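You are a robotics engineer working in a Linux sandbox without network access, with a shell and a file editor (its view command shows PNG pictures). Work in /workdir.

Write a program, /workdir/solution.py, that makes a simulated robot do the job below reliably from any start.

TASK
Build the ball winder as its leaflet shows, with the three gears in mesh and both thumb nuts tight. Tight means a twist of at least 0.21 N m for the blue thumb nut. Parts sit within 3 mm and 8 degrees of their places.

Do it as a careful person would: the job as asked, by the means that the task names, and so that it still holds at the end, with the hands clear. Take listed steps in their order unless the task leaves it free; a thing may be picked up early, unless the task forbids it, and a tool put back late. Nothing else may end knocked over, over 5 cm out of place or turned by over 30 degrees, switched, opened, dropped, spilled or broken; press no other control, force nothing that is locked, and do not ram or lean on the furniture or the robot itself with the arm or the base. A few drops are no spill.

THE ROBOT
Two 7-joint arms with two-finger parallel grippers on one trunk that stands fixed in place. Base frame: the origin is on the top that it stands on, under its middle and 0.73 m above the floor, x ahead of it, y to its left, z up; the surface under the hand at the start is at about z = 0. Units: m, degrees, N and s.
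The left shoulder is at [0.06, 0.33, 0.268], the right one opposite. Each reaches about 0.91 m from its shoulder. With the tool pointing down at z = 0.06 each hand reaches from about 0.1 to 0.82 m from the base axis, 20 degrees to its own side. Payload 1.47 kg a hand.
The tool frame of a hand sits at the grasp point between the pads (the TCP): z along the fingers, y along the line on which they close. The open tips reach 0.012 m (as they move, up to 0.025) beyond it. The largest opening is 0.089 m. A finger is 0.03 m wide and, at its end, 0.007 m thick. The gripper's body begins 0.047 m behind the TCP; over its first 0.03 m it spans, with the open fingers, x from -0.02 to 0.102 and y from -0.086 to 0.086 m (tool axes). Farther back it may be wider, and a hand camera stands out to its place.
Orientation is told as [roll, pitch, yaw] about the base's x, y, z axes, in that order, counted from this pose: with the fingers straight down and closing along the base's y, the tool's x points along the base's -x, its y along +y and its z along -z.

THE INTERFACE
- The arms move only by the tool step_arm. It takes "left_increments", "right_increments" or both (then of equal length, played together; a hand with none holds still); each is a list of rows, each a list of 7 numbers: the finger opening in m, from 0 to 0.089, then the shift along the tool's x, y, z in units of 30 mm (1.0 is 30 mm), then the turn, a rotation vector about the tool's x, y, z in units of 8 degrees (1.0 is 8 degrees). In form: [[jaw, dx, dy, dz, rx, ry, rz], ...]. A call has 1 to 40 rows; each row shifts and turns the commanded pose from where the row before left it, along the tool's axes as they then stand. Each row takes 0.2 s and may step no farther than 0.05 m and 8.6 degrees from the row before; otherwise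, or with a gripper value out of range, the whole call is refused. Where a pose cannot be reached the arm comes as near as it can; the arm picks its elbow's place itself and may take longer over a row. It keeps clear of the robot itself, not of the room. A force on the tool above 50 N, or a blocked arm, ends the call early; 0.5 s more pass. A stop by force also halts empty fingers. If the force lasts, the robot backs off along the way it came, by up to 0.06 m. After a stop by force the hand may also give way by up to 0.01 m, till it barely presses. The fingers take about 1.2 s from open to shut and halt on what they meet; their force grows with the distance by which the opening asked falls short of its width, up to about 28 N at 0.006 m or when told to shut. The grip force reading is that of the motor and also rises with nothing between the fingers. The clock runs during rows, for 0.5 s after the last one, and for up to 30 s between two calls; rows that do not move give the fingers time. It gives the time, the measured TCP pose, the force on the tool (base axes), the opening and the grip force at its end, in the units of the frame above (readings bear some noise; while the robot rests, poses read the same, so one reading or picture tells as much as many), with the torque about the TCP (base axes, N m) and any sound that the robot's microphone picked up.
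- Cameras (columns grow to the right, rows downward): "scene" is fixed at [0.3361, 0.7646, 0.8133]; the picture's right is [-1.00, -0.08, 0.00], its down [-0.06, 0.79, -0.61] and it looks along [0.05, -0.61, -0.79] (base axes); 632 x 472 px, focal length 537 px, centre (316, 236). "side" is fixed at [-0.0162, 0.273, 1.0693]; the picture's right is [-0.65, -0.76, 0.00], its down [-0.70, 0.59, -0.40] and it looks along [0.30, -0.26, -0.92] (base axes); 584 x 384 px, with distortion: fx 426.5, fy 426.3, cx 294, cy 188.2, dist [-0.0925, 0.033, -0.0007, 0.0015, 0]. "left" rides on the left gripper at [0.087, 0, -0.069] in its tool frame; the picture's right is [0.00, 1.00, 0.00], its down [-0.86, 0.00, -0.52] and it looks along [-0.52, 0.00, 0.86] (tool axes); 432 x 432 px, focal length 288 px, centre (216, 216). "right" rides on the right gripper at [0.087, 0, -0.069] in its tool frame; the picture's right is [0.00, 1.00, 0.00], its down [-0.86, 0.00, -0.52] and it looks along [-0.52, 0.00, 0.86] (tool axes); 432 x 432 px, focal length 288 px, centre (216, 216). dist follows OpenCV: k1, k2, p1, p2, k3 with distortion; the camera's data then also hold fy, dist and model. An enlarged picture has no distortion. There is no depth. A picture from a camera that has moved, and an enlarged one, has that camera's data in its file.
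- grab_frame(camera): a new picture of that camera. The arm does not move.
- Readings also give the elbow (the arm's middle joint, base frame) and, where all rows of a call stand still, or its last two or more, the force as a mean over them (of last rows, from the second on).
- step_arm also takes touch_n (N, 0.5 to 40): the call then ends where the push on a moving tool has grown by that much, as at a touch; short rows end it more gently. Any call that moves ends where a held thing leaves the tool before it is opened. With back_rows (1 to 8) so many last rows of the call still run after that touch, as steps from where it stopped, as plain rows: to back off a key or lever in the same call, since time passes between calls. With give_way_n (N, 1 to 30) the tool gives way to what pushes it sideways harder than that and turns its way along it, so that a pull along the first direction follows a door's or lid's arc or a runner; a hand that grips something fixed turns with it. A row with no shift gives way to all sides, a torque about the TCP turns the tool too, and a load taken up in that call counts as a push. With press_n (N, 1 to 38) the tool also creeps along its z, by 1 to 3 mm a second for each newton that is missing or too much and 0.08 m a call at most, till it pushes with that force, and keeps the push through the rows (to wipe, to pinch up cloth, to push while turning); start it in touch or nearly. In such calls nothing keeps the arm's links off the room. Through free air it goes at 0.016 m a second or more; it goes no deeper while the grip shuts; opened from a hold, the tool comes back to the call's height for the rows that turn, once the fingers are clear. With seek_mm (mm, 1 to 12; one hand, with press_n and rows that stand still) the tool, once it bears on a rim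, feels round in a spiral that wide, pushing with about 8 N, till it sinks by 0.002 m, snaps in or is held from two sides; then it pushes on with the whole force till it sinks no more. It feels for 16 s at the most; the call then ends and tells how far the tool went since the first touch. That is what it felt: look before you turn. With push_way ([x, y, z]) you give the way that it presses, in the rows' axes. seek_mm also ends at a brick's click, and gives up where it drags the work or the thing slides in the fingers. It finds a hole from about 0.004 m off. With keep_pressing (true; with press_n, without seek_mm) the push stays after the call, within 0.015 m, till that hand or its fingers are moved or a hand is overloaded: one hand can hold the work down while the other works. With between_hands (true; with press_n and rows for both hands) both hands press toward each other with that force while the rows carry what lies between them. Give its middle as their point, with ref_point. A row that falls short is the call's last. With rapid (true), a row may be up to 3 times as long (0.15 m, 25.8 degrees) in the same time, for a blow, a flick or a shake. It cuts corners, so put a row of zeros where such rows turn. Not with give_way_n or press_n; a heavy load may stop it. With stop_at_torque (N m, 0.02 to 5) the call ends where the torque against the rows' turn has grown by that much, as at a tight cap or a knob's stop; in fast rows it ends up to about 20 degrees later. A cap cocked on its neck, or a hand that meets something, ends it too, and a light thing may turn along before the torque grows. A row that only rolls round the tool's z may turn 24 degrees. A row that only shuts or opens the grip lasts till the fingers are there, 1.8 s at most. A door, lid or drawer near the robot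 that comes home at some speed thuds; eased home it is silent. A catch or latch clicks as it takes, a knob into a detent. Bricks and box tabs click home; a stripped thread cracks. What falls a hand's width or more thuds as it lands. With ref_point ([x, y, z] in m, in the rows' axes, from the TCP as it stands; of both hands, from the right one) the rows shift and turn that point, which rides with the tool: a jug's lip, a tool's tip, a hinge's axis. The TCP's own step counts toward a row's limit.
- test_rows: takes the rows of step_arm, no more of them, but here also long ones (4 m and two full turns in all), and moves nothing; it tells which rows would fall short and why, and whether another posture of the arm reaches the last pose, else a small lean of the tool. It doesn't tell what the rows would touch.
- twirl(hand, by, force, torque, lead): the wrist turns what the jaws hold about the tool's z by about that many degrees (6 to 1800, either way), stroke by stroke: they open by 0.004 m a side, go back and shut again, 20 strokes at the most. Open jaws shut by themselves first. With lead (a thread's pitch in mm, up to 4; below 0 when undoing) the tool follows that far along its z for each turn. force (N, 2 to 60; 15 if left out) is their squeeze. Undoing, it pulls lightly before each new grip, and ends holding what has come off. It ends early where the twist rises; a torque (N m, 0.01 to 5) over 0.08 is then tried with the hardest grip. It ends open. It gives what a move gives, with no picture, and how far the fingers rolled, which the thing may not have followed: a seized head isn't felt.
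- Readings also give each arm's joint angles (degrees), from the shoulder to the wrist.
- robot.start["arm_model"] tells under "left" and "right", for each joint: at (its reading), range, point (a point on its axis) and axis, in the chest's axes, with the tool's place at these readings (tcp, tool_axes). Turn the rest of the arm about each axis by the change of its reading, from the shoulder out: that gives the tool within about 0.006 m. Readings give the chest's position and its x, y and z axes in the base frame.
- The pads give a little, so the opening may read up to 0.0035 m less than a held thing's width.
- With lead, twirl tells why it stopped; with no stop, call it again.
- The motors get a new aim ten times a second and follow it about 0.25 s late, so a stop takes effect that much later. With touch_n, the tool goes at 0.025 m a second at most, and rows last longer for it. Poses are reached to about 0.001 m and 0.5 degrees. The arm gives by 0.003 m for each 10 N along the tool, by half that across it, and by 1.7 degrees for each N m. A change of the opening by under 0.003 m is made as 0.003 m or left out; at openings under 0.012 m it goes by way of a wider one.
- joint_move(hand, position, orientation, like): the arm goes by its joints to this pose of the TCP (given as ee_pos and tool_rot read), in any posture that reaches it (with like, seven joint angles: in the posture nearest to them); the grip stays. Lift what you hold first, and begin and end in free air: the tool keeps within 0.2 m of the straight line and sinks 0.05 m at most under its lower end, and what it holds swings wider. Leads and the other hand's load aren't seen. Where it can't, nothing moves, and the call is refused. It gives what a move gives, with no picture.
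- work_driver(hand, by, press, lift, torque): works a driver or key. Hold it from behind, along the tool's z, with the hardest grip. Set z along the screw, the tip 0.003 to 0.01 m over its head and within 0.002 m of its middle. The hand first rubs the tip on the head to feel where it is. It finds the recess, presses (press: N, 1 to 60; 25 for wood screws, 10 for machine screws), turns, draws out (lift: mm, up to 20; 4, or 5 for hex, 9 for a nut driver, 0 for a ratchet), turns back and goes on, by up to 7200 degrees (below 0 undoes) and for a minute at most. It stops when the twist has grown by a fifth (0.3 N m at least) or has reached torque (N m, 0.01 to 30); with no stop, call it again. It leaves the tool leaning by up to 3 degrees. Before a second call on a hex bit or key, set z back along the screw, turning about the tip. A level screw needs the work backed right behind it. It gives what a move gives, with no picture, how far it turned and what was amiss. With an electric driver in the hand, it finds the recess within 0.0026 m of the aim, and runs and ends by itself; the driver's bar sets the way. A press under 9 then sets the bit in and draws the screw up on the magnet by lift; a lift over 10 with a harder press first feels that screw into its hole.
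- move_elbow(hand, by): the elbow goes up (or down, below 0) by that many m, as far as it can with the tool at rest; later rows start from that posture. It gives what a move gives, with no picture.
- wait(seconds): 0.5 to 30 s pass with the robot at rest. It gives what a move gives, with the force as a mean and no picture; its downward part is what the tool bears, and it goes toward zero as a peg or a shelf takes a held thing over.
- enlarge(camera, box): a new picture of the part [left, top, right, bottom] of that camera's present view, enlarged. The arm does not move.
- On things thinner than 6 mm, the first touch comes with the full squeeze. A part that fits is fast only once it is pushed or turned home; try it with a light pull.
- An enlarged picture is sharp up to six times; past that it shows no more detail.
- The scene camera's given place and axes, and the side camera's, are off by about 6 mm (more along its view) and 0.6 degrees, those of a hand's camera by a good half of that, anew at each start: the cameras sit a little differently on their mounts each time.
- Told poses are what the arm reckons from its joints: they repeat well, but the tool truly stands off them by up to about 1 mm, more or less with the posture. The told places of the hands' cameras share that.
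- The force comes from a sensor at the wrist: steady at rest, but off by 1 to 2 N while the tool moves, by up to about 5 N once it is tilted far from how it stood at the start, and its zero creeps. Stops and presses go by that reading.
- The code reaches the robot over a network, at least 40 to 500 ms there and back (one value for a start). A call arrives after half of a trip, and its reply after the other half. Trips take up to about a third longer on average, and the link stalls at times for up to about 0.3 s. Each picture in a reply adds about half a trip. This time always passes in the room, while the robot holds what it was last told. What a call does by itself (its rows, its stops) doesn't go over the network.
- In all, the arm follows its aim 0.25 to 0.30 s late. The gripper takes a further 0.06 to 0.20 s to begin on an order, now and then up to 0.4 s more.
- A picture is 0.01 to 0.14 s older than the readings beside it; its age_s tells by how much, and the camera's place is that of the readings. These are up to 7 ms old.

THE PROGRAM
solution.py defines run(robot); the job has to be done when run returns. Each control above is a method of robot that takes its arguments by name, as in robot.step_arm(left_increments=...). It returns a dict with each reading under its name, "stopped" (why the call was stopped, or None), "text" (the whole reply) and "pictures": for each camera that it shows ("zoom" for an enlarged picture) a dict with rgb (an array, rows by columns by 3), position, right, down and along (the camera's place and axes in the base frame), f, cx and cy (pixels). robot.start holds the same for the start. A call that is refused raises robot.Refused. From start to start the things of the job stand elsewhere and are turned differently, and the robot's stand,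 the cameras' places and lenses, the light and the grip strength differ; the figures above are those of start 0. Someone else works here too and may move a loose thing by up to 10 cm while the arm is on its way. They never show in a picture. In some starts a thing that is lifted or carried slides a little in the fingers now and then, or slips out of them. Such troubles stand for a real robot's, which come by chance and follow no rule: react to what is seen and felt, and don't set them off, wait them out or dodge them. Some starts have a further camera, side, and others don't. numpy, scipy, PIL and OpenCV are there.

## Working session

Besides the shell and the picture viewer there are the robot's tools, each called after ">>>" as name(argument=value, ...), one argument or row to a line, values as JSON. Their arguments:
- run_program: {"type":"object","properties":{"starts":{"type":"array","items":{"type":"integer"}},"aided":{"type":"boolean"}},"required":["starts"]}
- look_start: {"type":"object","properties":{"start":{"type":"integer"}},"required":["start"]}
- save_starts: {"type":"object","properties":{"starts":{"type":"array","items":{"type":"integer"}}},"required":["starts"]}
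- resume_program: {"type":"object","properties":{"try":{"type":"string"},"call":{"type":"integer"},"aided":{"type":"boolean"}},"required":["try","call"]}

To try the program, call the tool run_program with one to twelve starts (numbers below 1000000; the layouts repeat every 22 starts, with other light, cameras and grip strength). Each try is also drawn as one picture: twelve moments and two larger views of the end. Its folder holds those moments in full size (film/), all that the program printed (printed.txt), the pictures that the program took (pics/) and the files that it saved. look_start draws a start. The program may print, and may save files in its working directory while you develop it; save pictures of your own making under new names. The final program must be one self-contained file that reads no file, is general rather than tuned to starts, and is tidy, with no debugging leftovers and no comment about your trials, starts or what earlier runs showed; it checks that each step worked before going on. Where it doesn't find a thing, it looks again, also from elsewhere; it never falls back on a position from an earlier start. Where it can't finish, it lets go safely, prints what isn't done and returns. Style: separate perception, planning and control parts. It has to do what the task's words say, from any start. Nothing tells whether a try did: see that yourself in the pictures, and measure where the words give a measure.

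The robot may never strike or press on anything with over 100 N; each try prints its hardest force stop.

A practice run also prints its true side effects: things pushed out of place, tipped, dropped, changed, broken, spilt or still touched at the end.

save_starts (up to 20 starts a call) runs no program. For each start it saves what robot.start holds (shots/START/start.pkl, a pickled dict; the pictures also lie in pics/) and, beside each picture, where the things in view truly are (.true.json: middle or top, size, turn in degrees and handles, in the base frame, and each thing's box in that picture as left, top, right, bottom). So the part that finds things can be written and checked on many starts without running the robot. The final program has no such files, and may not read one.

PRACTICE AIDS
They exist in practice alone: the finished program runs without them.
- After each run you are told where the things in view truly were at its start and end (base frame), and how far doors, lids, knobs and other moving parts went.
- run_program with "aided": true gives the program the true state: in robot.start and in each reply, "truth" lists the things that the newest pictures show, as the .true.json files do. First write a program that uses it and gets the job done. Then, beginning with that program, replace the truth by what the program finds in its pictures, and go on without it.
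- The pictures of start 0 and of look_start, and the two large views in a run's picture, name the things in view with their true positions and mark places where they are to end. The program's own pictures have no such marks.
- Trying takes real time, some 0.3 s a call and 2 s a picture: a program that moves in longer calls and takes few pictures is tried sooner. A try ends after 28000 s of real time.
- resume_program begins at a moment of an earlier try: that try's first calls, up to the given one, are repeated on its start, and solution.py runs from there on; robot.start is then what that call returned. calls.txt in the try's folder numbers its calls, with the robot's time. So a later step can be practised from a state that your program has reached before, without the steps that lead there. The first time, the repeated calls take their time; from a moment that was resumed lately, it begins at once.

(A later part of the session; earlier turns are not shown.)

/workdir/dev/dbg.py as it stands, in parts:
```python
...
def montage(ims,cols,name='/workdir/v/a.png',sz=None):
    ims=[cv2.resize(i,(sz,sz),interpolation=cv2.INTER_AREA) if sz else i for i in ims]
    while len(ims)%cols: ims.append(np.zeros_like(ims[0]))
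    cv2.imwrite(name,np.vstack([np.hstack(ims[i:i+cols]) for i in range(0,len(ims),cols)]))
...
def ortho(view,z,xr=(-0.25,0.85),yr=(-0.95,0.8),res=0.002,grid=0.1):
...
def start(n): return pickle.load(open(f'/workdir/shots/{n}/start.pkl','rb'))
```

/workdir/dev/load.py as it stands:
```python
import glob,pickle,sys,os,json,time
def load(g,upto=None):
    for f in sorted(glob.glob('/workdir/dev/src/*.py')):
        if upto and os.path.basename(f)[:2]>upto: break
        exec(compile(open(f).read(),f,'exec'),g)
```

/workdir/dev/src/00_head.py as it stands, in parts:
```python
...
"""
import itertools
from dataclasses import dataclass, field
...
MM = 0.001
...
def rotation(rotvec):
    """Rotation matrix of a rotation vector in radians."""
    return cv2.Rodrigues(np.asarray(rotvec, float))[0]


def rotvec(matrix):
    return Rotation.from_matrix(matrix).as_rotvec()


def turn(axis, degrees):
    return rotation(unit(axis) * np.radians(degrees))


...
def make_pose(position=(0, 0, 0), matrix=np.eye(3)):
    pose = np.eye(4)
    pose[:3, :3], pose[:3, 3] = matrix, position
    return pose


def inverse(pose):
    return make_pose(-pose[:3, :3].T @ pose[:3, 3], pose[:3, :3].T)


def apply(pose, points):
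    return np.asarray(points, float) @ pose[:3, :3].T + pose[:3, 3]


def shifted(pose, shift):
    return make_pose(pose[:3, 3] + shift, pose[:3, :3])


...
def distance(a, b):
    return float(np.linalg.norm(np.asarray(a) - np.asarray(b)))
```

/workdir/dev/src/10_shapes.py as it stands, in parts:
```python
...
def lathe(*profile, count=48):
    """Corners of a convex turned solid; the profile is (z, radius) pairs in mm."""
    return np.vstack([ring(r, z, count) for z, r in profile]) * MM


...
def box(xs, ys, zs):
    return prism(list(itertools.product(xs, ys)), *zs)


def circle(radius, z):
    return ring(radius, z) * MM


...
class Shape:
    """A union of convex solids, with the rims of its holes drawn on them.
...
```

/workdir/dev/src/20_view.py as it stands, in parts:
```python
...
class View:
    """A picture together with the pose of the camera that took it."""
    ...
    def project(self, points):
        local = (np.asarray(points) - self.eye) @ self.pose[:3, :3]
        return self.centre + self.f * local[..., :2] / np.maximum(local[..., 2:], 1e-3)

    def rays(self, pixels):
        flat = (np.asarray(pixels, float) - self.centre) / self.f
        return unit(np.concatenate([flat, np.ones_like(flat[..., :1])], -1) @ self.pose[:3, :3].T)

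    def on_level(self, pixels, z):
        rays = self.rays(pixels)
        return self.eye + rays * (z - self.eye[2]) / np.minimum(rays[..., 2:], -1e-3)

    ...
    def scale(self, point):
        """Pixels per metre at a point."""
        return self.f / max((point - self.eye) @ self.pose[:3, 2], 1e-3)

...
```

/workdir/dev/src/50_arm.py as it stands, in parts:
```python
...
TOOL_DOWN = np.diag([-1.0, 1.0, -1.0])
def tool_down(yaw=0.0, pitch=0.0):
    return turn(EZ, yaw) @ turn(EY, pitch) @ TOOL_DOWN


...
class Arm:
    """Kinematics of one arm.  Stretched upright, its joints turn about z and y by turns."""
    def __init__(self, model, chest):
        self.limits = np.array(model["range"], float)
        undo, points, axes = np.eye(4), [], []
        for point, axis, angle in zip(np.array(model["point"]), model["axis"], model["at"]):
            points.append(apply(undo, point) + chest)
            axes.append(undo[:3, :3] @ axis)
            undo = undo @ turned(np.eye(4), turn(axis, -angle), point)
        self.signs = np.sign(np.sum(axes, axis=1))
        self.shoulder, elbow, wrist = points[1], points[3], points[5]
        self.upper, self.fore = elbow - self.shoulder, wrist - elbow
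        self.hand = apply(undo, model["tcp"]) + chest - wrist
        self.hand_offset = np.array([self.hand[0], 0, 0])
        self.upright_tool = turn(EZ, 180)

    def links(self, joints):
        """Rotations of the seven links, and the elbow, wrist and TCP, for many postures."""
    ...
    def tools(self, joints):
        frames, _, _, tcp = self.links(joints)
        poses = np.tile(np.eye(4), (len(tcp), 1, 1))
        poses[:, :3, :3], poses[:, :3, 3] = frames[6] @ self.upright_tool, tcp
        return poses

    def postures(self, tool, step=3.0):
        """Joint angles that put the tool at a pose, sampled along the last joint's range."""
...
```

View /workdir/v/a.png

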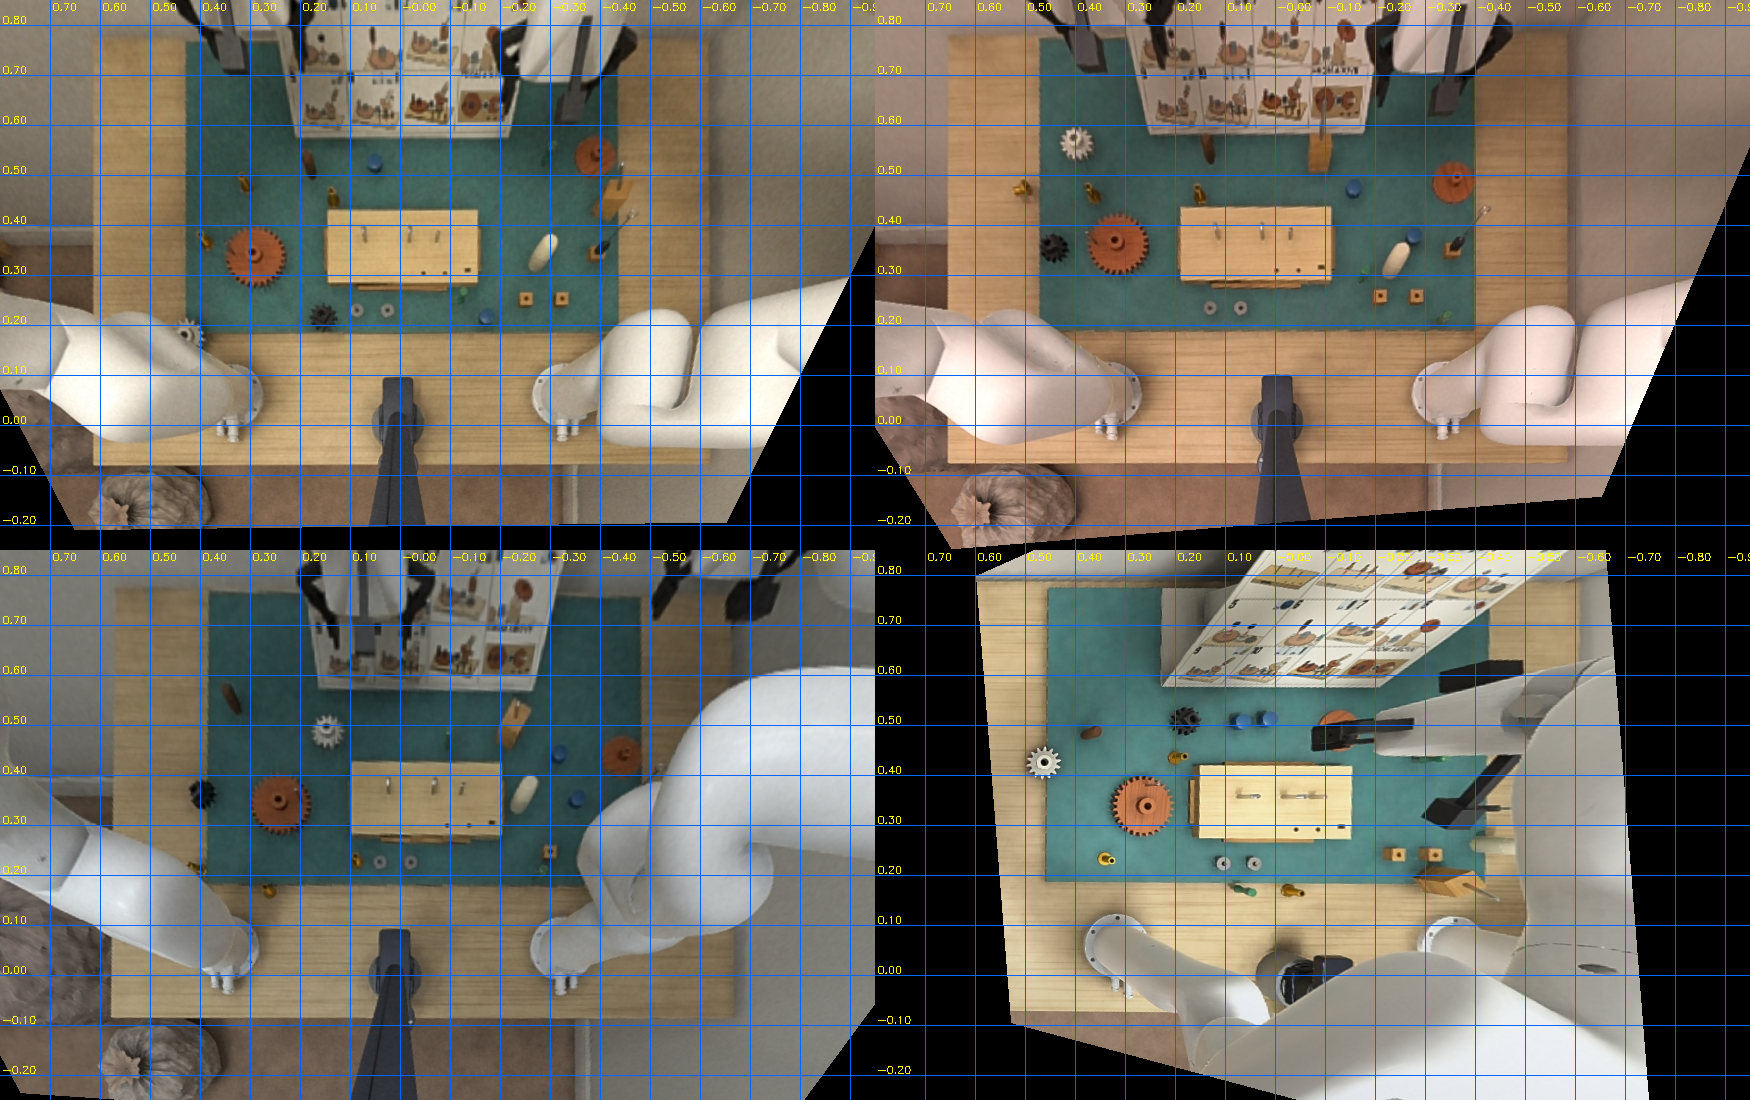

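```bash
cd /workdir/dev; cat >> src/50_arm.py <<'E'

    def balls(self, joints):
        """Centres of the balls in LINK_BALLS, for many postures."""
        frames, elbow, wrist, _ = self.links(joints)
        origins = [self.shoulder] * 3 + [elbow] * 2 + [wrist]
        return np.stack([origins[link] + frames[link] @ centre
                         for link, centre in zip(BALL_LINKS, BALL_CENTRES)], 1)


# Balls that enclose the moving links: link, centre in the link's axes and radius, in mm.
LINK_BALLS = np.array([
    (0, 0, 0, 0, 55), (1, 0, 55, 0, 55),
    (1, 0, 50, 65, 52), (1, 0, 15, 125, 52), (2, 0, 0, 185, 50), (2, 25, 0, 240, 52),
    (2, 52, 0, 293, 52), (3, 0, -50, 0, 52), (3, -40, -50, 40, 52), (3, -72, -25, 90, 52),
    (3, -77, 0, 145, 48), (4, 0, 0, 0, 1), (4, 0, 0, 0, 1), (4, 0, 0, 0, 1), (4, 0, 0, 0, 1),
    (5, 0, 0, 0, 50), (5, -76, 0, -20, 48), (5, -76, 0, 40, 45)], float)
BALL_LINKS = LINK_BALLS[:, 0].astype(int)
BALL_CENTRES, BALL_RADII = LINK_BALLS[:, 1:4] * MM, LINK_BALLS[:, 4] * MM
E
python3 - <<'E'
import re
p='/workdir/dev/src/50_arm.py';s=open(p).read()
s=s.replace("origins = [self.shoulder] * 3 + [elbow] * 2 + [wrist]","origins = [self.shoulder] * 3 + [elbow] + [wrist] * 2")
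s=s.replace("(4, 0, 0, 0, 1), (4, 0, 0, 0, 1), (4, 0, 0, 0, 1), (4, 0, 0, 0, 1),","(4, 0, 0, -140, 45), (4, 0, 45, -95, 40), (4, 0, 60, -45, 40), (4, 0, 55, 0, 42),")
open(p,'w').write(s)
E
cat > t1.py <<'E'
from load import *; load(globals()); exec(open('dbg.py').read())
ims=[]
for n,c in ((8,'scene'),(16,'scene'),(36,'side'),(9,'scene'),(2,'scene'),(21,'side')):
    s=start(n);v=View(s['pictures'][c]);im=v.rgb[...,::-1].copy()
    for h in HANDS:
        a=Arm(s['arm_model'][h],np.array(s['chest position']))
        for b,r,l in zip(a.balls(s[h+'_joint angles'])[0],BALL_RADII,BALL_LINKS):
            p=v.project(b); cv2.circle(im,tuple(p.astype(int).tolist()),int(r*v.scale(b)),[(255,0,0),(0,160,0),(0,0,255),(200,0,200),(0,140,200),(0,0,0)][l],1,cv2.LINE_AA)
    ims.append(cv2.resize(im,(632,472)))
montage(ims,3)
E
python3 t1.py
```

```text
(no output)
```

View /workdir/v/a.png

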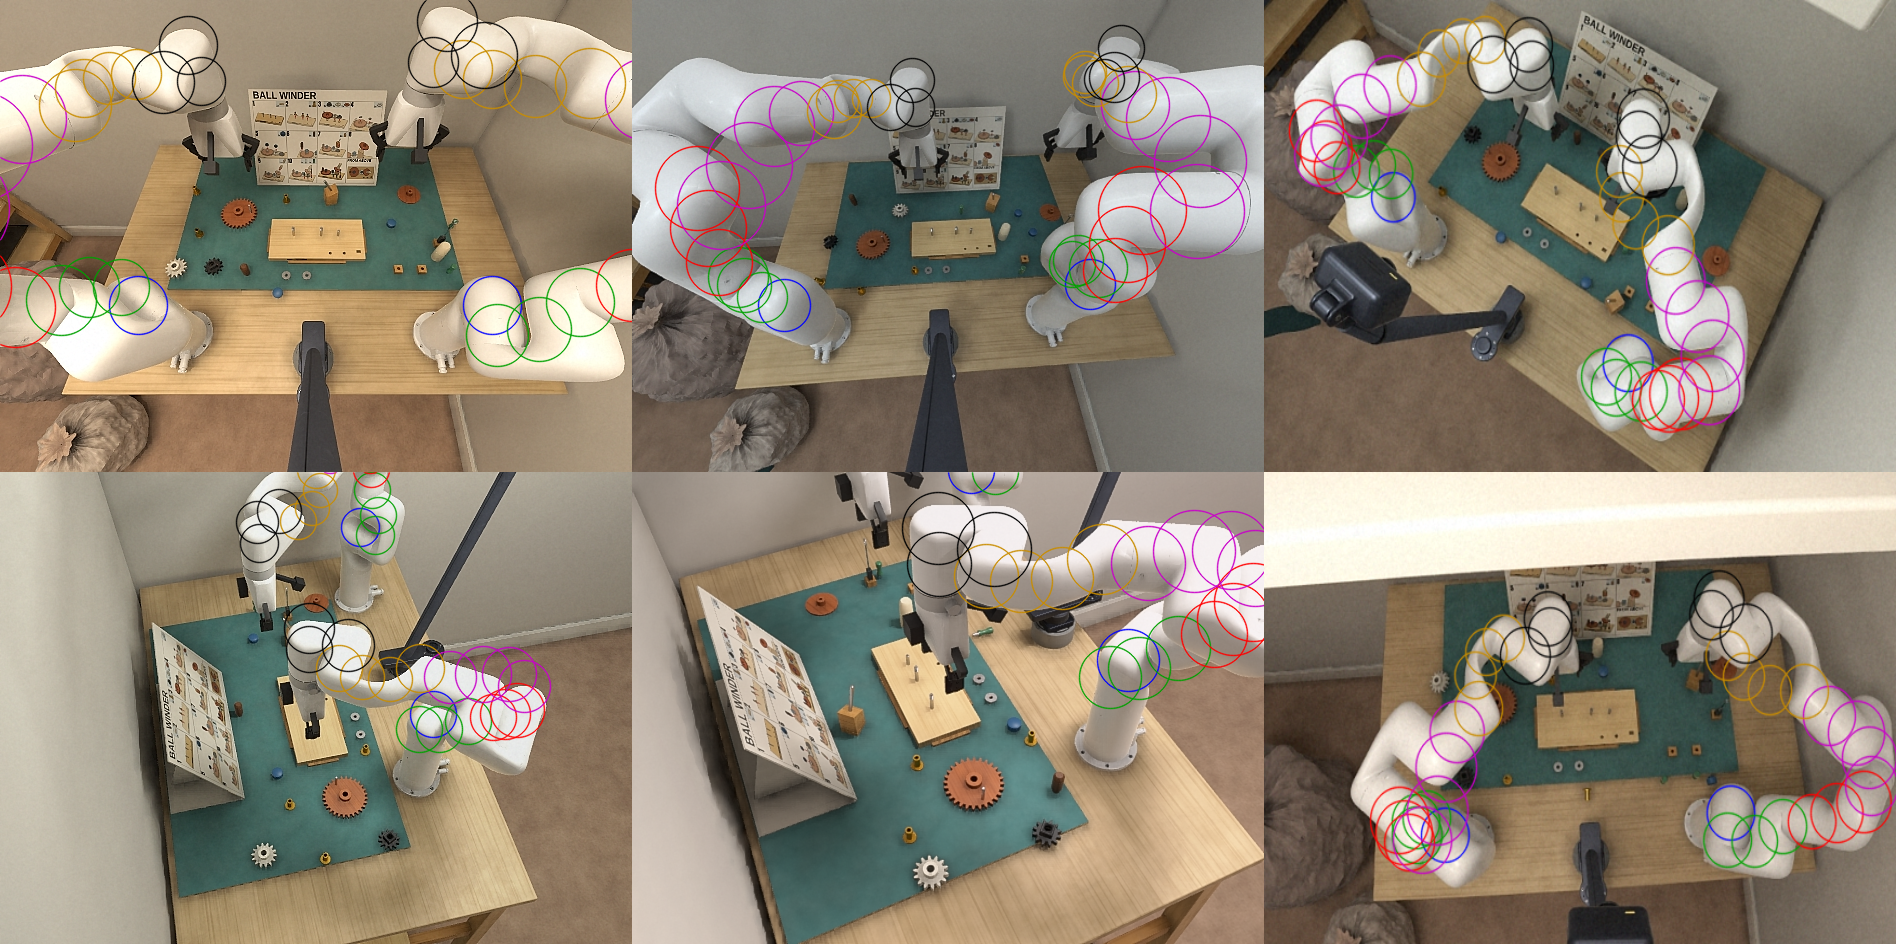

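```bash
cd /workdir/dev; python3 - <<'E'
p='/workdir/dev/src/50_arm.py';s=open(p).read()
a=s.index("    (0, 0, 0, 0, 55)");b=s.index("BALL_LINKS =")
s=s[:a]+"""    (0, 0, 0, 0, 54), (1, 0, 70, 0, 54), (1, 0, 70, 55, 54), (1, 0, 70, 115, 56),
    (1, 0, 5, 120, 52), (2, 0, 0, 180, 50), (2, 25, 0, 240, 52), (2, 52, 0, 293, 52),
    (3, 0, -70, 0, 52), (3, -40, -68, 40, 52), (3, -77, -65, 85, 52), (3, -77, 0, 90, 48),
    (3, -77, 0, 145, 46), (4, 0, 0, -150, 44), (4, 0, -45, -100, 40), (4, 0, -65, -50, 38),
    (4, 0, -58, 0, 44), (5, 0, 0, 0, 48), (5, -76, 0, -20, 48), (5, -76, 0, 40, 45)], float)
"""+s[b:]
s=s.replace("origins[link] + frames[link] @ centre","origins[link] + frames[link] @ (centre * mirror)")
s=s.replace("        return np.stack([origins","        mirror = np.array([1, self.signs[0], 1])\n        return np.stack([origins")
s=s.replace("# Balls that enclose the moving links: link","# Balls that enclose the right arm's links (the left is its mirror image):\n# link")
open(p,'w').write(s)
E
python3 t1.py
```

```text
(no output)
```

View /workdir/v/a.png

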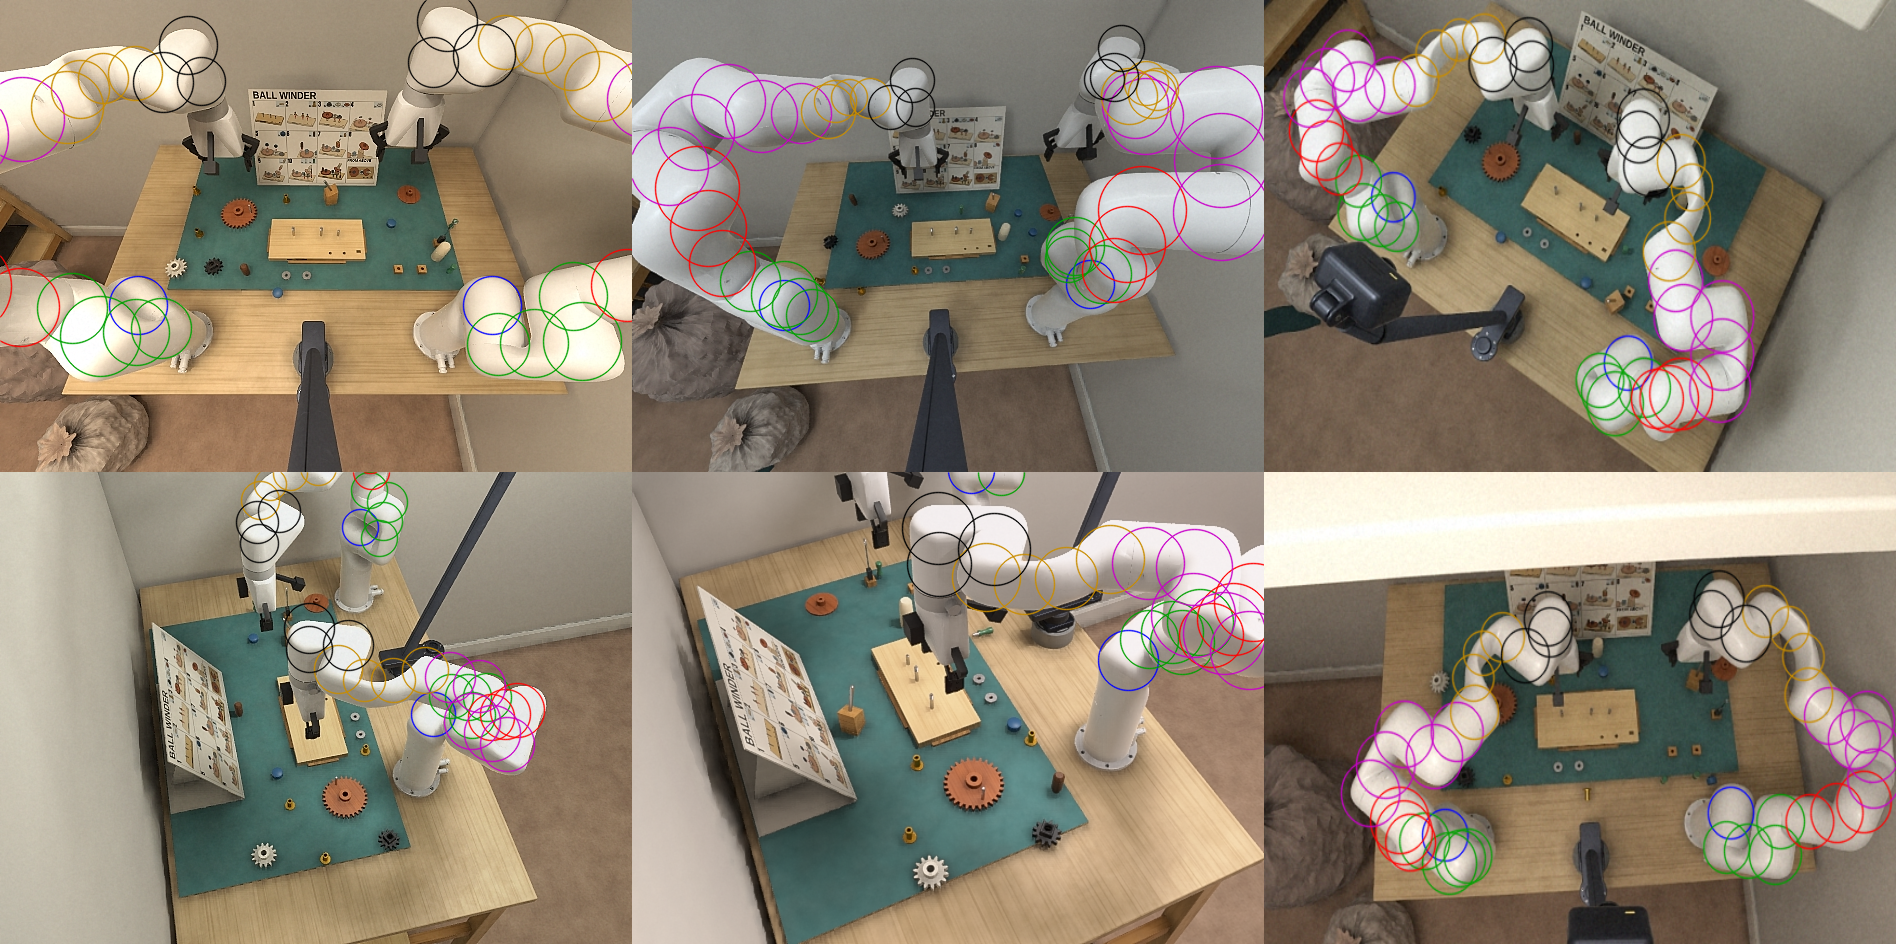

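```bash
cd /workdir/dev; cat > t1.py <<'E'
from load import *; load(globals()); exec(open('dbg.py').read())
np.set_printoptions(precision=3,suppress=True,linewidth=150)
v=View(start(0)['pictures']['scene'])
p=v.on_level([207,264],0.009);print(p)
r=v.rays([75,153]);print(v.eye+r*(p[1]-v.eye[1])/r[1])
v=View(start(4)['pictures']['scene'])
p=v.on_level([773-632,763-472],0.009);print(p)
r=v.rays([655-632,638-472]);print(v.eye+r*(p[1]-v.eye[1])/r[1])
E
python3 t1.py
cat > src/52_clear.py <<'E'


def tip_reach(opening):
    """How far the fingertips reach beyond the TCP; they swing forward as they close."""
    sideways = 0.0355 - (0.0887 - opening) / 2
    return 0.012 + np.sqrt(0.055 ** 2 - sideways ** 2) - 0.042


def finger_solids(opening):
    """Pad, pad holder and linkage of both fingers, in the tool frame."""
    y, z = opening / 2 / MM, tip_reach(opening) / MM
    linkage = [(y + 3, z - 42), (y + 16, z - 42), (y + 52, z - 66), (y + 44, z - 84), (y + 8, -52)]
    finger = [box((-16, 16), (y, y + 6.5), (z - 40, z)),
              box((-10, 10), (y + 6.5, y + 13.5), (z - 48, z - 8)),
              np.array([(x, *corner) for corner in linkage for x in (-14, 14)]) * MM]
    return finger + [solid * [1, -1, 1] for solid in finger]


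HAND_BODY = [
    np.vstack([box((-25, 25), (-52, 52), (-48, -47)), box((-38, 38), (-50, 50), (-153, -152))]),
    lathe((-200, 42), (-153, 42), count=12),
    box((-12, 12), (-53, 53), (-178, -153)),
    box((-57, -30), (-18, 18), (-121, -79)),
    np.array([(x, y, z) for y in (-14, 14)
              for x, z in ((74, -75), (96, -62), (110, -85), (88, -99))]) * MM,
    np.array([(x, y, z) for y in (-6, 6)
              for x, z in ((34, -128), (34, -114), (80, -84), (86, -97))]) * MM]


def surface_points(solids, spacing):
    """Points that cover the faces of convex solids about this densely, corners included."""
    points = []
    for solid in solids:
        for a, b, c in solid[ConvexHull(solid).simplices]:
            n = int(max(distance(a, b), distance(a, c), distance(b, c)) / (0.6 * spacing)) + 1
            i, j = np.nonzero(np.add.outer(np.arange(n + 1), np.arange(n + 1)) <= n)
            points.append(a + np.outer(i / n, b - a) + np.outer(j / n, c - a))
    corners = [solid for solid in solids if len(solid) <= 16]
    return np.vstack([thinned(np.vstack(points), spacing)] + corners)


def thinned(points, spacing):
    return points[np.unique(np.round(points / spacing).astype(int), axis=0, return_index=True)[1]]


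class Cloud:
    """Points on something that moves with the tool: fine for close work, coarse for travel."""
    COARSE = 16 * MM

    def __init__(self, fine):
        self.fine, self.coarse = fine, thinned(fine, self.COARSE)


@functools.cache
def body_points():
    return surface_points(HAND_BODY, 6 * MM)


@functools.cache
def hand_cloud(opening_mm):
    return Cloud(np.vstack([surface_points(finger_solids(opening_mm * MM), 3 * MM), body_points()]))


@functools.cache
def finger_shape(opening_mm):
    return Shape(finger_solids(opening_mm * MM), spacing=20 * MM)


class Obstacles:
    """Boxes, cylinders and balls, for signed distances."""

    def __init__(self, blocks):
        self.blocks = list(blocks)
        to_local = np.array([inverse(b.pose) for b in self.blocks], np.float32)
        self.axes, self.offsets = to_local[:, :3, :3], to_local[:, :3, 3]
        self.halves = np.array([b.half for b in self.blocks], np.float32)
        self.round = np.array([b.round for b in self.blocks])
        self.padding = np.array([b.padding for b in self.blocks], np.float32)

    def distances(self, points, which=slice(None)):
        """Distance from each point (rows) to each block (columns)."""
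        axes, is_round = self.axes[which], self.round[which]
        local = points.astype(np.float32) @ axes.reshape(-1, 3).T + self.offsets[which].ravel()
        x, y, z = (np.abs(local[:, i::3]) for i in range(3))
        half = self.halves[which]
        x = np.where(is_round, np.sqrt(x * x + y * y), x) - half[:, 0]
        y = np.where(is_round, -1, y - half[:, 1])
        z = z - half[:, 2]
        outside = np.sqrt(np.maximum(x, 0) ** 2 + np.maximum(y, 0) ** 2 + np.maximum(z, 0) ** 2)
        return outside + np.minimum(np.maximum(np.maximum(x, y), z), 0) - self.padding[which]

    def clearance(self, cloud, poses, enough=20 * MM):
        """The least gap between the blocks and a cloud at any of the poses, up to enough."""
        poses = np.reshape(poses, (-1, 4, 4))
        centre = cloud.coarse.mean(0)
        size = np.linalg.norm(cloud.coarse - centre, axis=1).max()
        slack = enough + 1.5 * Cloud.COARSE
        near = self.distances(poses[:, :3, :3] @ centre + poses[:, :3, 3]) < size + slack
        least = enough
        for pose, candidates in zip(poses, near):
            which = np.flatnonzero(candidates)
            if len(which):
                which = which[self.distances(apply(pose, cloud.coarse), which).min(0) < slack]
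            if len(which):
                least = min(least, self.distances(apply(pose, cloud.fine), which).min())
            if least < 0:
                break
        return float(least)
E
cat >> src/10_shapes.py <<'E'


@dataclass
class Block:
    """A box, or a cylinder about its z axis, that the robot has to keep clear of."""
    pose: np.ndarray
    half: tuple
    round: bool = False
    padding: float = 0.0

    def at(self, pose, padding=0.0):
        return Block(pose @ self.pose, self.half, self.round, self.padding + padding)


def slab(xs, ys, zs):
    """A box between these limits in mm."""
    limits = np.array([xs, ys, zs]) * MM
    return Block(make_pose(limits.mean(1)), tuple(np.ptp(limits, axis=1) / 2))


def drum(radius, bottom, top, x=0.0, y=0.0):
    """An upright cylinder; sizes in mm."""
    centre = np.array([x, y, (bottom + top) / 2]) * MM
    return Block(make_pose(centre), (radius * MM, radius * MM, (top - bottom) / 2 * MM), True)
E
sed -i 's/^import itertools/import functools\nimport itertools/' src/00_head.py
cat > build.py <<'E'
import glob,sys,os
upto=os.environ.get('UPTO','99')
s=''.join(open(f).read() for f in sorted(glob.glob('/workdir/dev/src/*.py')) if os.path.basename(f)[:2]<=upto)
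for extra in sys.argv[1:]: s+='\n\n'+open(extra).read()
compile(s,'solution.py','exec')
open('/workdir/solution.py','w').write(s)
E
```

```text
[0.575 0.232 0.009]
[0.724 0.232 0.273]
[0.574 0.142 0.009]
[0.719 0.142 0.281]
```

```bash
cd /workdir/dev; python3 - <<'E'
p='/workdir/dev/src/50_arm.py';s=open(p).read()
s=s.replace("""        origins = [self.shoulder] * 3 + [elbow] + [wrist] * 2
""","""        origins = [self.shoulder] * 3 + [elbow, wrist, wrist, tcp]
        frames[6] = frames[6] @ self.upright_tool
""").replace("frames, elbow, wrist, _ = self.links(joints)","frames, elbow, wrist, tcp = self.links(joints)")
s=s.replace("origins[link] + frames[link] @ (centre * mirror)","origins[link] + frames[link] @ (centre * mirror)")
s=s.replace("(5, -76, 0, 40, 45)], float)","""(5, -76, 0, 40, 45),
    (6, 0, 0, -175, 46), (6, 0, 18, -122, 44), (6, 0, -18, -122, 44), (6, 0, 28, -72, 38),
    (6, 0, -28, -72, 38), (6, 92, 0, -81, 23), (6, -42, 0, -100, 26), (6, 0, 30, -8, 32),
    (6, 0, -30, -8, 32)], float)""")
s=s.replace("        self.hand_offset = np.array([self.hand[0], 0, 0])\n","")
s+='''BALL_PAIRS = np.array([(i, j) for i, j in itertools.combinations(range(len(LINK_BALLS)), 2)
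                       if BALL_LINKS[j] - BALL_LINKS[i] >= 3
                       or (BALL_LINKS[i], BALL_LINKS[j]) == (4, 6) and LINK_BALLS[j, 3] > -150]).T
'''
open(p,'w').write(s)
E
cat > src/54_route.py <<'E'


class Space:
    """Where one arm may go, with the other arm standing as it does."""
    TRAVEL_GAP = 14 * MM
    LINK_GAP = 12 * MM

    def __init__(self, arm, blocks, other_arm, other_joints):
        self.arm = arm
        others = [Block(make_pose(centre), (0, 0, 0), False, radius) for centre, radius
                  in zip(other_arm.balls(other_joints)[0], BALL_RADII + 8 * MM)]
        columns = [drum(r, 0, top, *a.shoulder[:2] / MM)
                   for a in (arm, other_arm) for r, top in ((66, 14), (52, 270))]
        self.obstacles = Obstacles(list(blocks) + others + columns[2:] + columns[:2])
        self.blocks = list(blocks)

    def link_gaps(self, joints):
        """The least gap of the arm's links to anything, for many postures."""
        balls = self.arm.balls(joints)
        links = BALL_LINKS < 6
        gaps = self.obstacles.distances(balls[:, links].reshape(-1, 3))
        gaps = gaps.reshape(len(balls), links.sum(), -1) - BALL_RADII[links, None]
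        gaps[:, BALL_LINKS[links] < 2, -2:] = 1
        i, j = BALL_PAIRS
        own = np.linalg.norm(balls[:, i] - balls[:, j], axis=2) - BALL_RADII[i] - BALL_RADII[j]
        return np.minimum(gaps.min((1, 2)), own.min(1) + 8 * MM)

    def postures(self, tool, near=None, pull=1.0):
        """Clear postures for a tool pose with their costs, the most comfortable first."""
        joints = self.arm.postures(tool, step=2.0)
        if len(joints) == 0:
            return joints, np.zeros(0)
        gaps = self.link_gaps(joints)
        joints, gaps = joints[gaps > self.LINK_GAP], gaps[gaps > self.LINK_GAP]
        elbows = self.arm.links(joints)[1]
        cost = (np.maximum(0, 1 - self.arm.slack(joints) / 22) ** 2 * 3
                + np.maximum(0, 1 - gaps / (50 * MM)) ** 2 * 3
                + np.maximum(0, 1 - np.abs(joints[:, 5]) / 25) ** 2
                + np.maximum(0, 1 - joints[:, 3] / 50) ** 2 * 3
                + np.maximum(0, 0.5 - elbows[:, 2]) * 2
                + (joints[:, 2] / 150) ** 2 + (joints[:, 4] / 150) ** 2)
        if near is not None:
            cost = cost + pull * np.linalg.norm(joints - near, axis=1) / 150
        order = np.argsort(cost)
        return joints[order], cost[order]

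    def follow(self, joints, tools):
        """Postures that carry on smoothly from these joints through the poses, or None."""
        path = [joints]
        for tool in tools:
            options = self.arm.postures(tool, step=1.0)
            if len(options) == 0:
                return None
            change = np.linalg.norm(options - path[-1], axis=1)
            if change.min() > 60:
                return None
            path.append(options[change.argmin()])
        path = np.array(path)
        if self.link_gaps(path).min() < self.LINK_GAP or self.arm.slack(path).min() < 4:
            return None
        return path

    def passable(self, start, end, cloud, gap, link_gap):
        count = int(np.abs(end - start).max() / 2.5) + 2
        joints = start + np.linspace(0, 1, count)[:, None] * (end - start)
        return (self.link_gaps(joints).min() >= link_gap
                and self.obstacles.clearance(cloud, self.arm.tools(joints), gap) >= gap)

    def route(self, start, end, cloud, tries=400):
        """Postures to pass through, joint by joint in straight lines, or None."""
        ends = np.array([start, end])
        gap = min(self.TRAVEL_GAP, 0.8 * self.obstacles.clearance(cloud, self.arm.tools(ends)))
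        link_gap = min(self.LINK_GAP, self.link_gaps(ends).min() - 2 * MM)
        if gap < 0:
            return None

        def passable(a, b):
            return self.passable(a, b, cloud, gap, link_gap)

        if passable(start, end):
            return [end]
        for rise in (0.04, 0.08, 0.13, 0.2):
            raised = [self.follow(q, [shifted(self.arm.tools(q)[0], rise * k * EZ) for k in (0.5, 1)])
                      for q in ends]
            if raised[0] is not None and raised[1] is not None:
                path = [start, raised[0][-1], raised[1][-1], end]
                if all(passable(a, b) for a, b in zip(path, path[1:])):
                    return self._shortened(path, passable)
        path = self._grow_trees(start, end, passable, tries)
        return path and self._shortened(path, passable)

    def _grow_trees(self, start, end, passable, tries):
        random = np.random.default_rng(0)
        trees = [[(start, None)], [(end, None)]]

        def extend(tree, goal, reach):
            node = min(tree, key=lambda n: distance(n[0], goal))
            step = goal - node[0]
            joints = node[0] + step * min(1, reach / max(np.linalg.norm(step), 1e-9))
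            if passable(node[0], joints):
                tree.append((joints, node))
                return tree[-1]
            return None

        def branch(node):
            return [] if node is None else [node[0]] + branch(node[1])

        for attempt in range(tries):
            blend = start + random.random() * (end - start)
            goal = blend + random.normal(0, 20 + attempt / 8, 7)
            goal = np.clip(goal, self.arm.limits[:, 0] + 5, self.arm.limits[:, 1] - 5)
            side = attempt % 2
            grown = extend(trees[side], goal, 45)
            met = grown and extend(trees[1 - side], grown[0], 1e6)
            if met:
                path = branch(grown)[::-1] + branch(met)[1:]
                return path[::-1] if side else path
        return None

    @staticmethod
    def _shortened(path, passable):
        short, i = [], 0
        while i < len(path) - 1:
            i = next((j for j in range(len(path) - 1, i + 1, -1) if passable(path[i], path[j])), i + 1)
            short.append(path[i])
        return short
E
cat > src/70_hand.py <<'E'


# =============================================================================
# CONTROL
# =============================================================================

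OPEN = 0.089


class Trouble(Exception):
    """A step did not go as planned."""


class Rig:
    """The robot with its latest readings."""

    def __init__(self, robot):
        self.robot, self.readings = robot, dict(robot.start)
        self.hands = {name: Hand(self, name) for name in HANDS}

    def call(self, control, **arguments):
        try:
            reply = getattr(self.robot, control)(**arguments)
        except self.robot.Refused as refusal:
            raise Trouble(f"{control} refused: {refusal}") from refusal
        if "left_ee_pos" in reply:
            self.readings = reply
        return reply


class Hand:
    """One arm with its gripper and camera."""

    def __init__(self, rig, name):
        self.rig, self.name = rig, name
        start = rig.robot.start
        self.arm = Arm(start["arm_model"][name], np.array(start["chest position"]))
        self.jaw = OPEN
        self.mount_error = np.eye(4)

    def reading(self, key):
        return np.array(self.rig.readings[f"{self.name}_{key}"], float)

    @property
    def other(self):
        return next(hand for hand in self.rig.hands.values() if hand is not self)

    @property
    def tool(self):
        matrix = Rotation.from_euler("xyz", self.reading("tool_rot"), degrees=True).as_matrix()
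        return make_pose(self.reading("ee_pos"), matrix @ TOOL_DOWN)

    @property
    def joints(self):
        return self.reading("joint angles")

    @property
    def opening(self):
        return float(self.reading("opening"))

    def rows_to(self, goal, speed=0.12, turn_speed=35.0):
        """Rows for a straight move from the present pose, at these speeds per second."""
        start = self.tool
        shift, spin = goal[:3, 3] - start[:3, 3], rotvec(start[:3, :3].T @ goal[:3, :3])
        seconds = max(np.linalg.norm(shift) / speed, np.degrees(np.linalg.norm(spin)) / turn_speed)
        count = int(np.clip(np.ceil(seconds / 0.2), 1, 36))
        rows = []
        for i in range(count):
            axes = start[:3, :3] @ rotation(spin * i / count)
            rows.append([self.jaw, *(axes.T @ shift / count / 0.03), *(np.degrees(spin) / count / 8)])
        return [[float(v) for v in row] for row in rows]

    def still_rows(self, count):
        return [[float(self.jaw)] + [0.0] * 6 for _ in range(count)]

    def step(self, rows, **options):
        return self.rig.call("step_arm", **{f"{self.name}_increments": rows}, **options)

    def hop(self, joints, tool=None):
        """Go to a posture by the joints."""
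        tool = self.arm.tools(joints)[0] if tool is None else tool
        angles = Rotation.from_matrix(tool[:3, :3] @ TOOL_DOWN).as_euler("xyz", degrees=True)
        return self.rig.call("joint_move", hand=self.name, position=tool[:3, 3].tolist(),
                             orientation=angles.tolist(), like=np.asarray(joints).tolist())

    def picture(self):
        reply = self.rig.call("grab_frame", camera=self.name)
        return View(reply["pictures"][self.name], self.mount_error)

    def close_up(self, points, margin=1.25):
        """An enlarged picture that takes in these points."""
        local = apply(inverse(self.tool @ CAMERA_IN_TOOL @ self.mount_error), points)
        pixels = 216 + 288 * local[:, :2] / np.maximum(local[:, 2:], 0.01)
        low, high = np.clip(pixels.min(0), 0, 432), np.clip(pixels.max(0), 0, 432)
        side = int(np.clip((high - low).max() * margin + 8, 72, 432))
        if side > 380:
            return self.picture()
        left, top = (int(v) for v in np.clip((low + high - side) / 2, 0, 432 - side))
        reply = self.rig.call("enlarge", camera=self.name, box=[left, top, left + side, top + side])
        return View(reply["pictures"]["zoom"], self.mount_error)
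E
cat > x_collect.py <<'E'
import pickle,time
def view_pose(X,d,yaw,pitch):
    R=tool_down(yaw,pitch); C=R@CAMERA_IN_TOOL[:3,:3]
    return make_pose(np.array(X)-C[:,2]*d-R@CAMERA_IN_TOOL[:3,3],R)
def run(robot):
    rig=Rig(robot); log=[]
    tr=[t for t in robot.start['truth'] if t['name'].startswith('wire')][0]['centre']
    bx,by=tr[0]+0.015,tr[1]+0.39
    B=make_pose([bx,by,0])
    lf=Block(make_pose([bx+0.225+0.075+0.087,by,0.009+0.13-0.05],turn(EY,30)),(0.1,0.185,0.16))
    blocks=[slab((-1000,2000),(-2000,2000),(-100,10)),slab((-1000,2000),(-1500,-620),(0,2000)).at(make_pose([0,by,0])),slab((420,1000),(-2000,2000),(0,2000)).at(B),lf,
      slab((-250,70),(-45,45),(0,900))]
    for t in robot.start['truth']:
        blocks.append(drum(max(t['size'][:2])/2/MM+8,0,t['foot_top_z'][1]/MM+3,t['centre'][0]/MM,t['centre'][1]/MM))
    blocks.append(slab((-75,75),(-150,150),(0,85)).at(B))
    def go(h,T):
        sp=Space(h.arm,blocks,h.other.arm,h.other.joints)
        cloud=hand_cloud(int(h.jaw/MM))
        if sp.obstacles.clearance(cloud,T)<0.008: print('blocked');return False
        Q,c=sp.postures(T,h.joints)
        for q in Q[:1]:
            t=time.time();path=sp.route(h.joints,q,cloud)
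            if path is None: continue
            if len(path)>1: print('route',len(path),round(time.time()-t,2))
            try:
                for w in path:
                    q0=h.joints;n=int(np.abs(w-q0).max()/60)+1
                    for k in range(1,n+1):
                        r=h.hop(q0+(w-q0)*k/n)
                        if r['stopped']: print(r['stopped'])
            except Trouble as e:
                print(e);return False
            if np.abs(h.joints-q).max()>2: print('posture off',np.round(h.joints-q),np.round(q))
            rig.call('wait',seconds=0.6)
            return True
        print('no way',len(Q));return False
    def keep(name,h,v):
        pic=dict(rgb=v.rgb,f=v.f,cx=v.centre[0]+.5,cy=v.centre[1]+.5,position=v.told[:3,3],right=v.told[:3,0],down=v.told[:3,1],along=v.told[:3,2])
        log.append((name,h.name,pic,h.tool,h.joints,h.opening))
    def cube(X,s): return np.array(X)+box((-1,1),(-1,1),(-1,1))/MM*s
    L,Rr=rig.hands['left'],rig.hands['right']
    for h,sg in ((Rr,-1),(L,1)):
        go(h,make_pose([0.33,sg*0.36,0.36],tool_down(0,20)))
    for h,sg in ((Rr,-1),(L,1)):
        for y in (0.38,0.12):
            if go(h,view_pose([0.33,by+sg*y,0],0.42,0,31)): keep('survey',h,h.picture())
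        for (d,yaw,pitch) in MAIN:
            if go(h,view_pose([bx,by-0.02,0.04],d,-sg*yaw,pitch)):
                keep('base',h,h.picture())
                keep('holes',h,h.close_up(np.array([[bx-0.05,by-0.015,0.03],[bx-0.05,by-0.14,0.03],[bx+0.01,by-0.02,0.08],[bx+0.01,by-0.08,0.06]])))
        go(h,view_pose([bx,by,0.04],0.25,0,0))
        for jaw in (0.089,0.03):
            h.jaw=jaw;h.step(h.still_rows(10))
            for s in (1,-1):
                keep('finger',h,h.close_up(apply(h.tool,finger_solids(h.opening)[0]*[1,s,1]),1.0))
        h.jaw=OPEN;h.step(h.still_rows(6))
        if PARTS:
          for t in robot.start['truth']:
            if (t['centre'][1]-by)*sg>0 or (t['name'].startswith('blue') and sg>0):
              n=0
              for (d,yaw,pitch) in ((0.2,0,10),(0.2,-50*sg,-30),(0.2,50*sg,-30),(0.22,0,-40),(0.26,-90*sg,-30),(0.28,0,0),(0.28,-40*sg,0)):
                if n<4 and go(h,view_pose(t['centre'],d+max(0,max(t['size'])-0.06),yaw,pitch)):
                    n+=1
                    keep(t['name'],h,h.close_up(np.array(t['centre'])+box((-1,1),(-1,1),(-1,1))/MM*np.array(t['size'])/2*[.8,.8,1],1.0))
        go(h,make_pose([0.33,sg*0.36,0.36],tool_down(0,20)))
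    pickle.dump((log,robot.start['truth']),open('data.pkl','wb'))
MAIN=((0.26,0,31),(0.24,0,0),(0.24,-45,0),(0.24,45,0),(0.24,100,0),(0.24,20,-25))
PARTS=True
E
python3 build.py x_collect.py
```

```text
(no output)
```

>>> run_program(
  starts=[0],
  aided=true,
)

```text
start 0: the program ran to its end; ended at 457 s after 367 calls; force stops 0; side effects: none; picture: runs/007_start0/film.png
truly, at the start (base frame, m): flanged brass bush middle [0.232, 0.357, 0.024], turned -105.0 degrees; flanged brass bush middle [0.431, 0.221, 0.024], turned -127.0 degrees; flanged brass bush middle [0.17, -0.012, 0.015], turned -179.0 degrees; large crank gear middle [0.336, 0.287, 0.035], turned 174.0 degrees; white idler gear middle [0.419, 0.481, 0.019], turned -95.0 degrees; black spool gear middle [0.502, 0.204, 0.023], turned 38.0 degrees; steel axle washer middle [0.225, 0.13, 0.019], turned -90.0 degrees; steel axle washer middle [0.225, 0.07, 0.019], turned -90.0 degrees; crank grip middle [0.474, 0.398, 0.037], turned -114.0 degrees; slanted spool head middle [0.193, -0.27, 0.064], turned 132.0 degrees; spool disc middle [0.485, -0.096, 0.019], turned 123.0 degrees; winding spool middle [0.265, -0.374, 0.048], turned 123.0 degrees; wire yarn guide middle [0.335, -0.34, 0.08], turned -90.0 degrees; green tension post middle [0.175, 0.099, 0.026], turned 56.0 degrees; green tension post middle [0.428, -0.244, 0.035], turned 66.0 degrees; blue thumb nut middle [0.504, 0.051, 0.02], turned 95.0 degrees
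truly, at the end (base frame, m): flanged brass bush middle [0.232, 0.357, 0.024], turned -105.0 degrees; flanged brass bush middle [0.431, 0.221, 0.024], turned -127.0 degrees; flanged brass bush middle [0.17, -0.012, 0.015], turned -179.0 degrees; large crank gear middle [0.336, 0.287, 0.035], turned 174.0 degrees; white idler gear middle [0.419, 0.481, 0.019], turned -95.0 degrees; black spool gear middle [0.502, 0.204, 0.023], turned 38.0 degrees; steel axle washer middle [0.225, 0.13, 0.019], turned -90.0 degrees; steel axle washer middle [0.225, 0.07, 0.019], turned -90.0 degrees; crank grip middle [0.474, 0.398, 0.037], turned -114.0 degrees; slanted spool head middle [0.193, -0.27, 0.064], turned 132.0 degrees; spool disc middle [0.485, -0.096, 0.019], turned 123.0 degrees; winding spool middle [0.265, -0.374, 0.048], turned 123.0 degrees; wire yarn guide middle [0.335, -0.34, 0.08], turned -90.0 degrees; green tension post middle [0.175, 0.099, 0.026], turned 56.0 degrees; green tension post middle [0.428, -0.244, 0.035], turned 66.0 degrees; blue thumb nut middle [0.504, 0.051, 0.02], turned 95.0 degrees
posture off [ 6.  0. -6.  0. -0.  0.  0.] [  11.   -3.   44.  128.    3.   54. -127.]
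posture off [ 2. -0. -2. -0.  0.  0. -0.] [ 16.   4.  40. 122.  -3.  55. -77.]
posture off [ 1.  2. -0. -0. -2.  1.  1.] [ -43.   30.  102.  129.  -34.   62. -147.]
posture off [-7. -0.  7.  0.  0. -0. -0.] [  73.   -0.  -16.  125.   -0.   56. -123.]
blocked
blocked
blocked
blocked
blocked
blocked
route 2 0.1
joint_move refused: it found no way there; nothing moved
blocked
no way 0
blocked
blocked
blocked
blocked
blocked
blocked
route 2 0.06
no way 0
blocked
blocked
blocked
no way 0
no way 0
blocked
blocked
posture off [-2.  0.  1. -0.  1.  0. -1.] [-25. -54.   3. 143.   2.  91. 117.]
blocked
blocked
route 2 0.08
posture off [-7.  0.  7. -0.  1.  0. -1.] [ 60.  -6.  -9. 132.  -1.  53. -83.]
posture off [-3.  1.  3.  0.  2. -2. -2.] [ 89. -36. -32. 164. -57.  41. -99.]
blocked
blocked
blocked
blocked
blocked
route 3 0.13
posture off [ 1.  2. -0. -0. -2.  1.  2.] [ -74.   22.   92.  133.  -22.   60. -147.]
blocked
blocked
posture off [ 2. -1. -2.  0. -0.  0.  1.] [ -47.  -12.  -11.  157. -145.  -51. -133.]
blocked
posture off [-1.  2.  0. -0.  2.  1. -2.] [ 67.  20. -91. 133.  19.  58. 143.]
posture off [-0. -1.  2.  2. -7. -0.  9.] [ 19. -40. -55. 166. 122.  -9.  17.]
route 2 0.07
posture off [-3. -0.  3.  0.  0.  1. -0.] [  -7.   12.   -7.  134. -122.  -33. -113.]
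blocked
blocked
route 2 0.07
posture off [-3.  0.  3.  0.  1. -0. -0.] [  55.  -12.  -35.  134.   -8.   57. -155.]
blocked
blocked
blocked
posture off [ 4. -0. -4. -0. -1.  0.  1.] [ -11.  -13.  -12.  161. -146.  -49. -139.]
posture off [-1. -0. -0. -0.  2. -0. -2.] [ 60. -30.  19. 168. 161. -15.  47.]
blocked
blocked
route 2 0.19
posture off [ 0.  1.  0. -1. -2. -1.  3.] [  26.  -40.  -73.  169. -121.    8. -113.]
no way 0
blocked
blocked
route 2 0.05
blocked
blocked
blocked
posture off [ 3. -0. -3. -0. -0.  1.  0.] [  4.   7.   6. 130.  42.  46.  69.]
posture off [-2.  0.  2.  0.  0.  0. -0.] [  16.    4.   20.  119.   -2.   57. -143.]
route 2 0.03
posture off [ 4.  3. -0. -0. -2.  2.  4.] [-105.   47.  130.  113.  -23.  117. -147.]
```

```bash
cd /workdir/dev; cat > t1.py <<'E'
from load import *; load(globals()); exec(open('dbg.py').read())
np.set_printoptions(precision=2,suppress=True,linewidth=150)
log,truth=pickle.load(open('../runs/007_start0/data.pkl','rb'))
import collections
print(collections.Counter((l[0],l[1]) for l in log))
v=[View(l[2]) for l in log if l[0]=='base']
a=ortho(v[0],0.031,(0.25,0.45),(-0.13,0.23),0.0004,0.02)
b=ortho(v[6],0.031,(0.25,0.45),(-0.13,0.23),0.0004,0.02)
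c=np.hstack([cv2.resize(x.rgb[...,::-1],(450,450)) for x in (v[5],v[4],v[11],v[10])])
ab=np.hstack([a,b])
cv2.imwrite('../v/a.png',np.vstack([ab[:,:1800],c]))
E
python3 t1.py
```

```text
Counter({('steel axle washer', 'left'): 8, ('base', 'right'): 6, ('holes', 'right'): 6, ('base', 'left'): 6, ('holes', 'left'): 6, ('flanged brass bush', 'left'): 6, ('finger', 'right'): 4, ('spool disc', 'right'): 4, ('wire yarn guide', 'right'): 4, ('green tension post', 'right'): 4, ('finger', 'left'): 4, ('large crank gear', 'left'): 4, ('white idler gear', 'left'): 4, ('black spool gear', 'left'): 4, ('crank grip', 'left'): 4, ('green tension post', 'left'): 4, ('blue thumb nut', 'left'): 4, ('survey', 'right'): 2, ('winding spool', 'right'): 2, ('survey', 'left'): 2, ('flanged brass bush', 'right'): 1})
```

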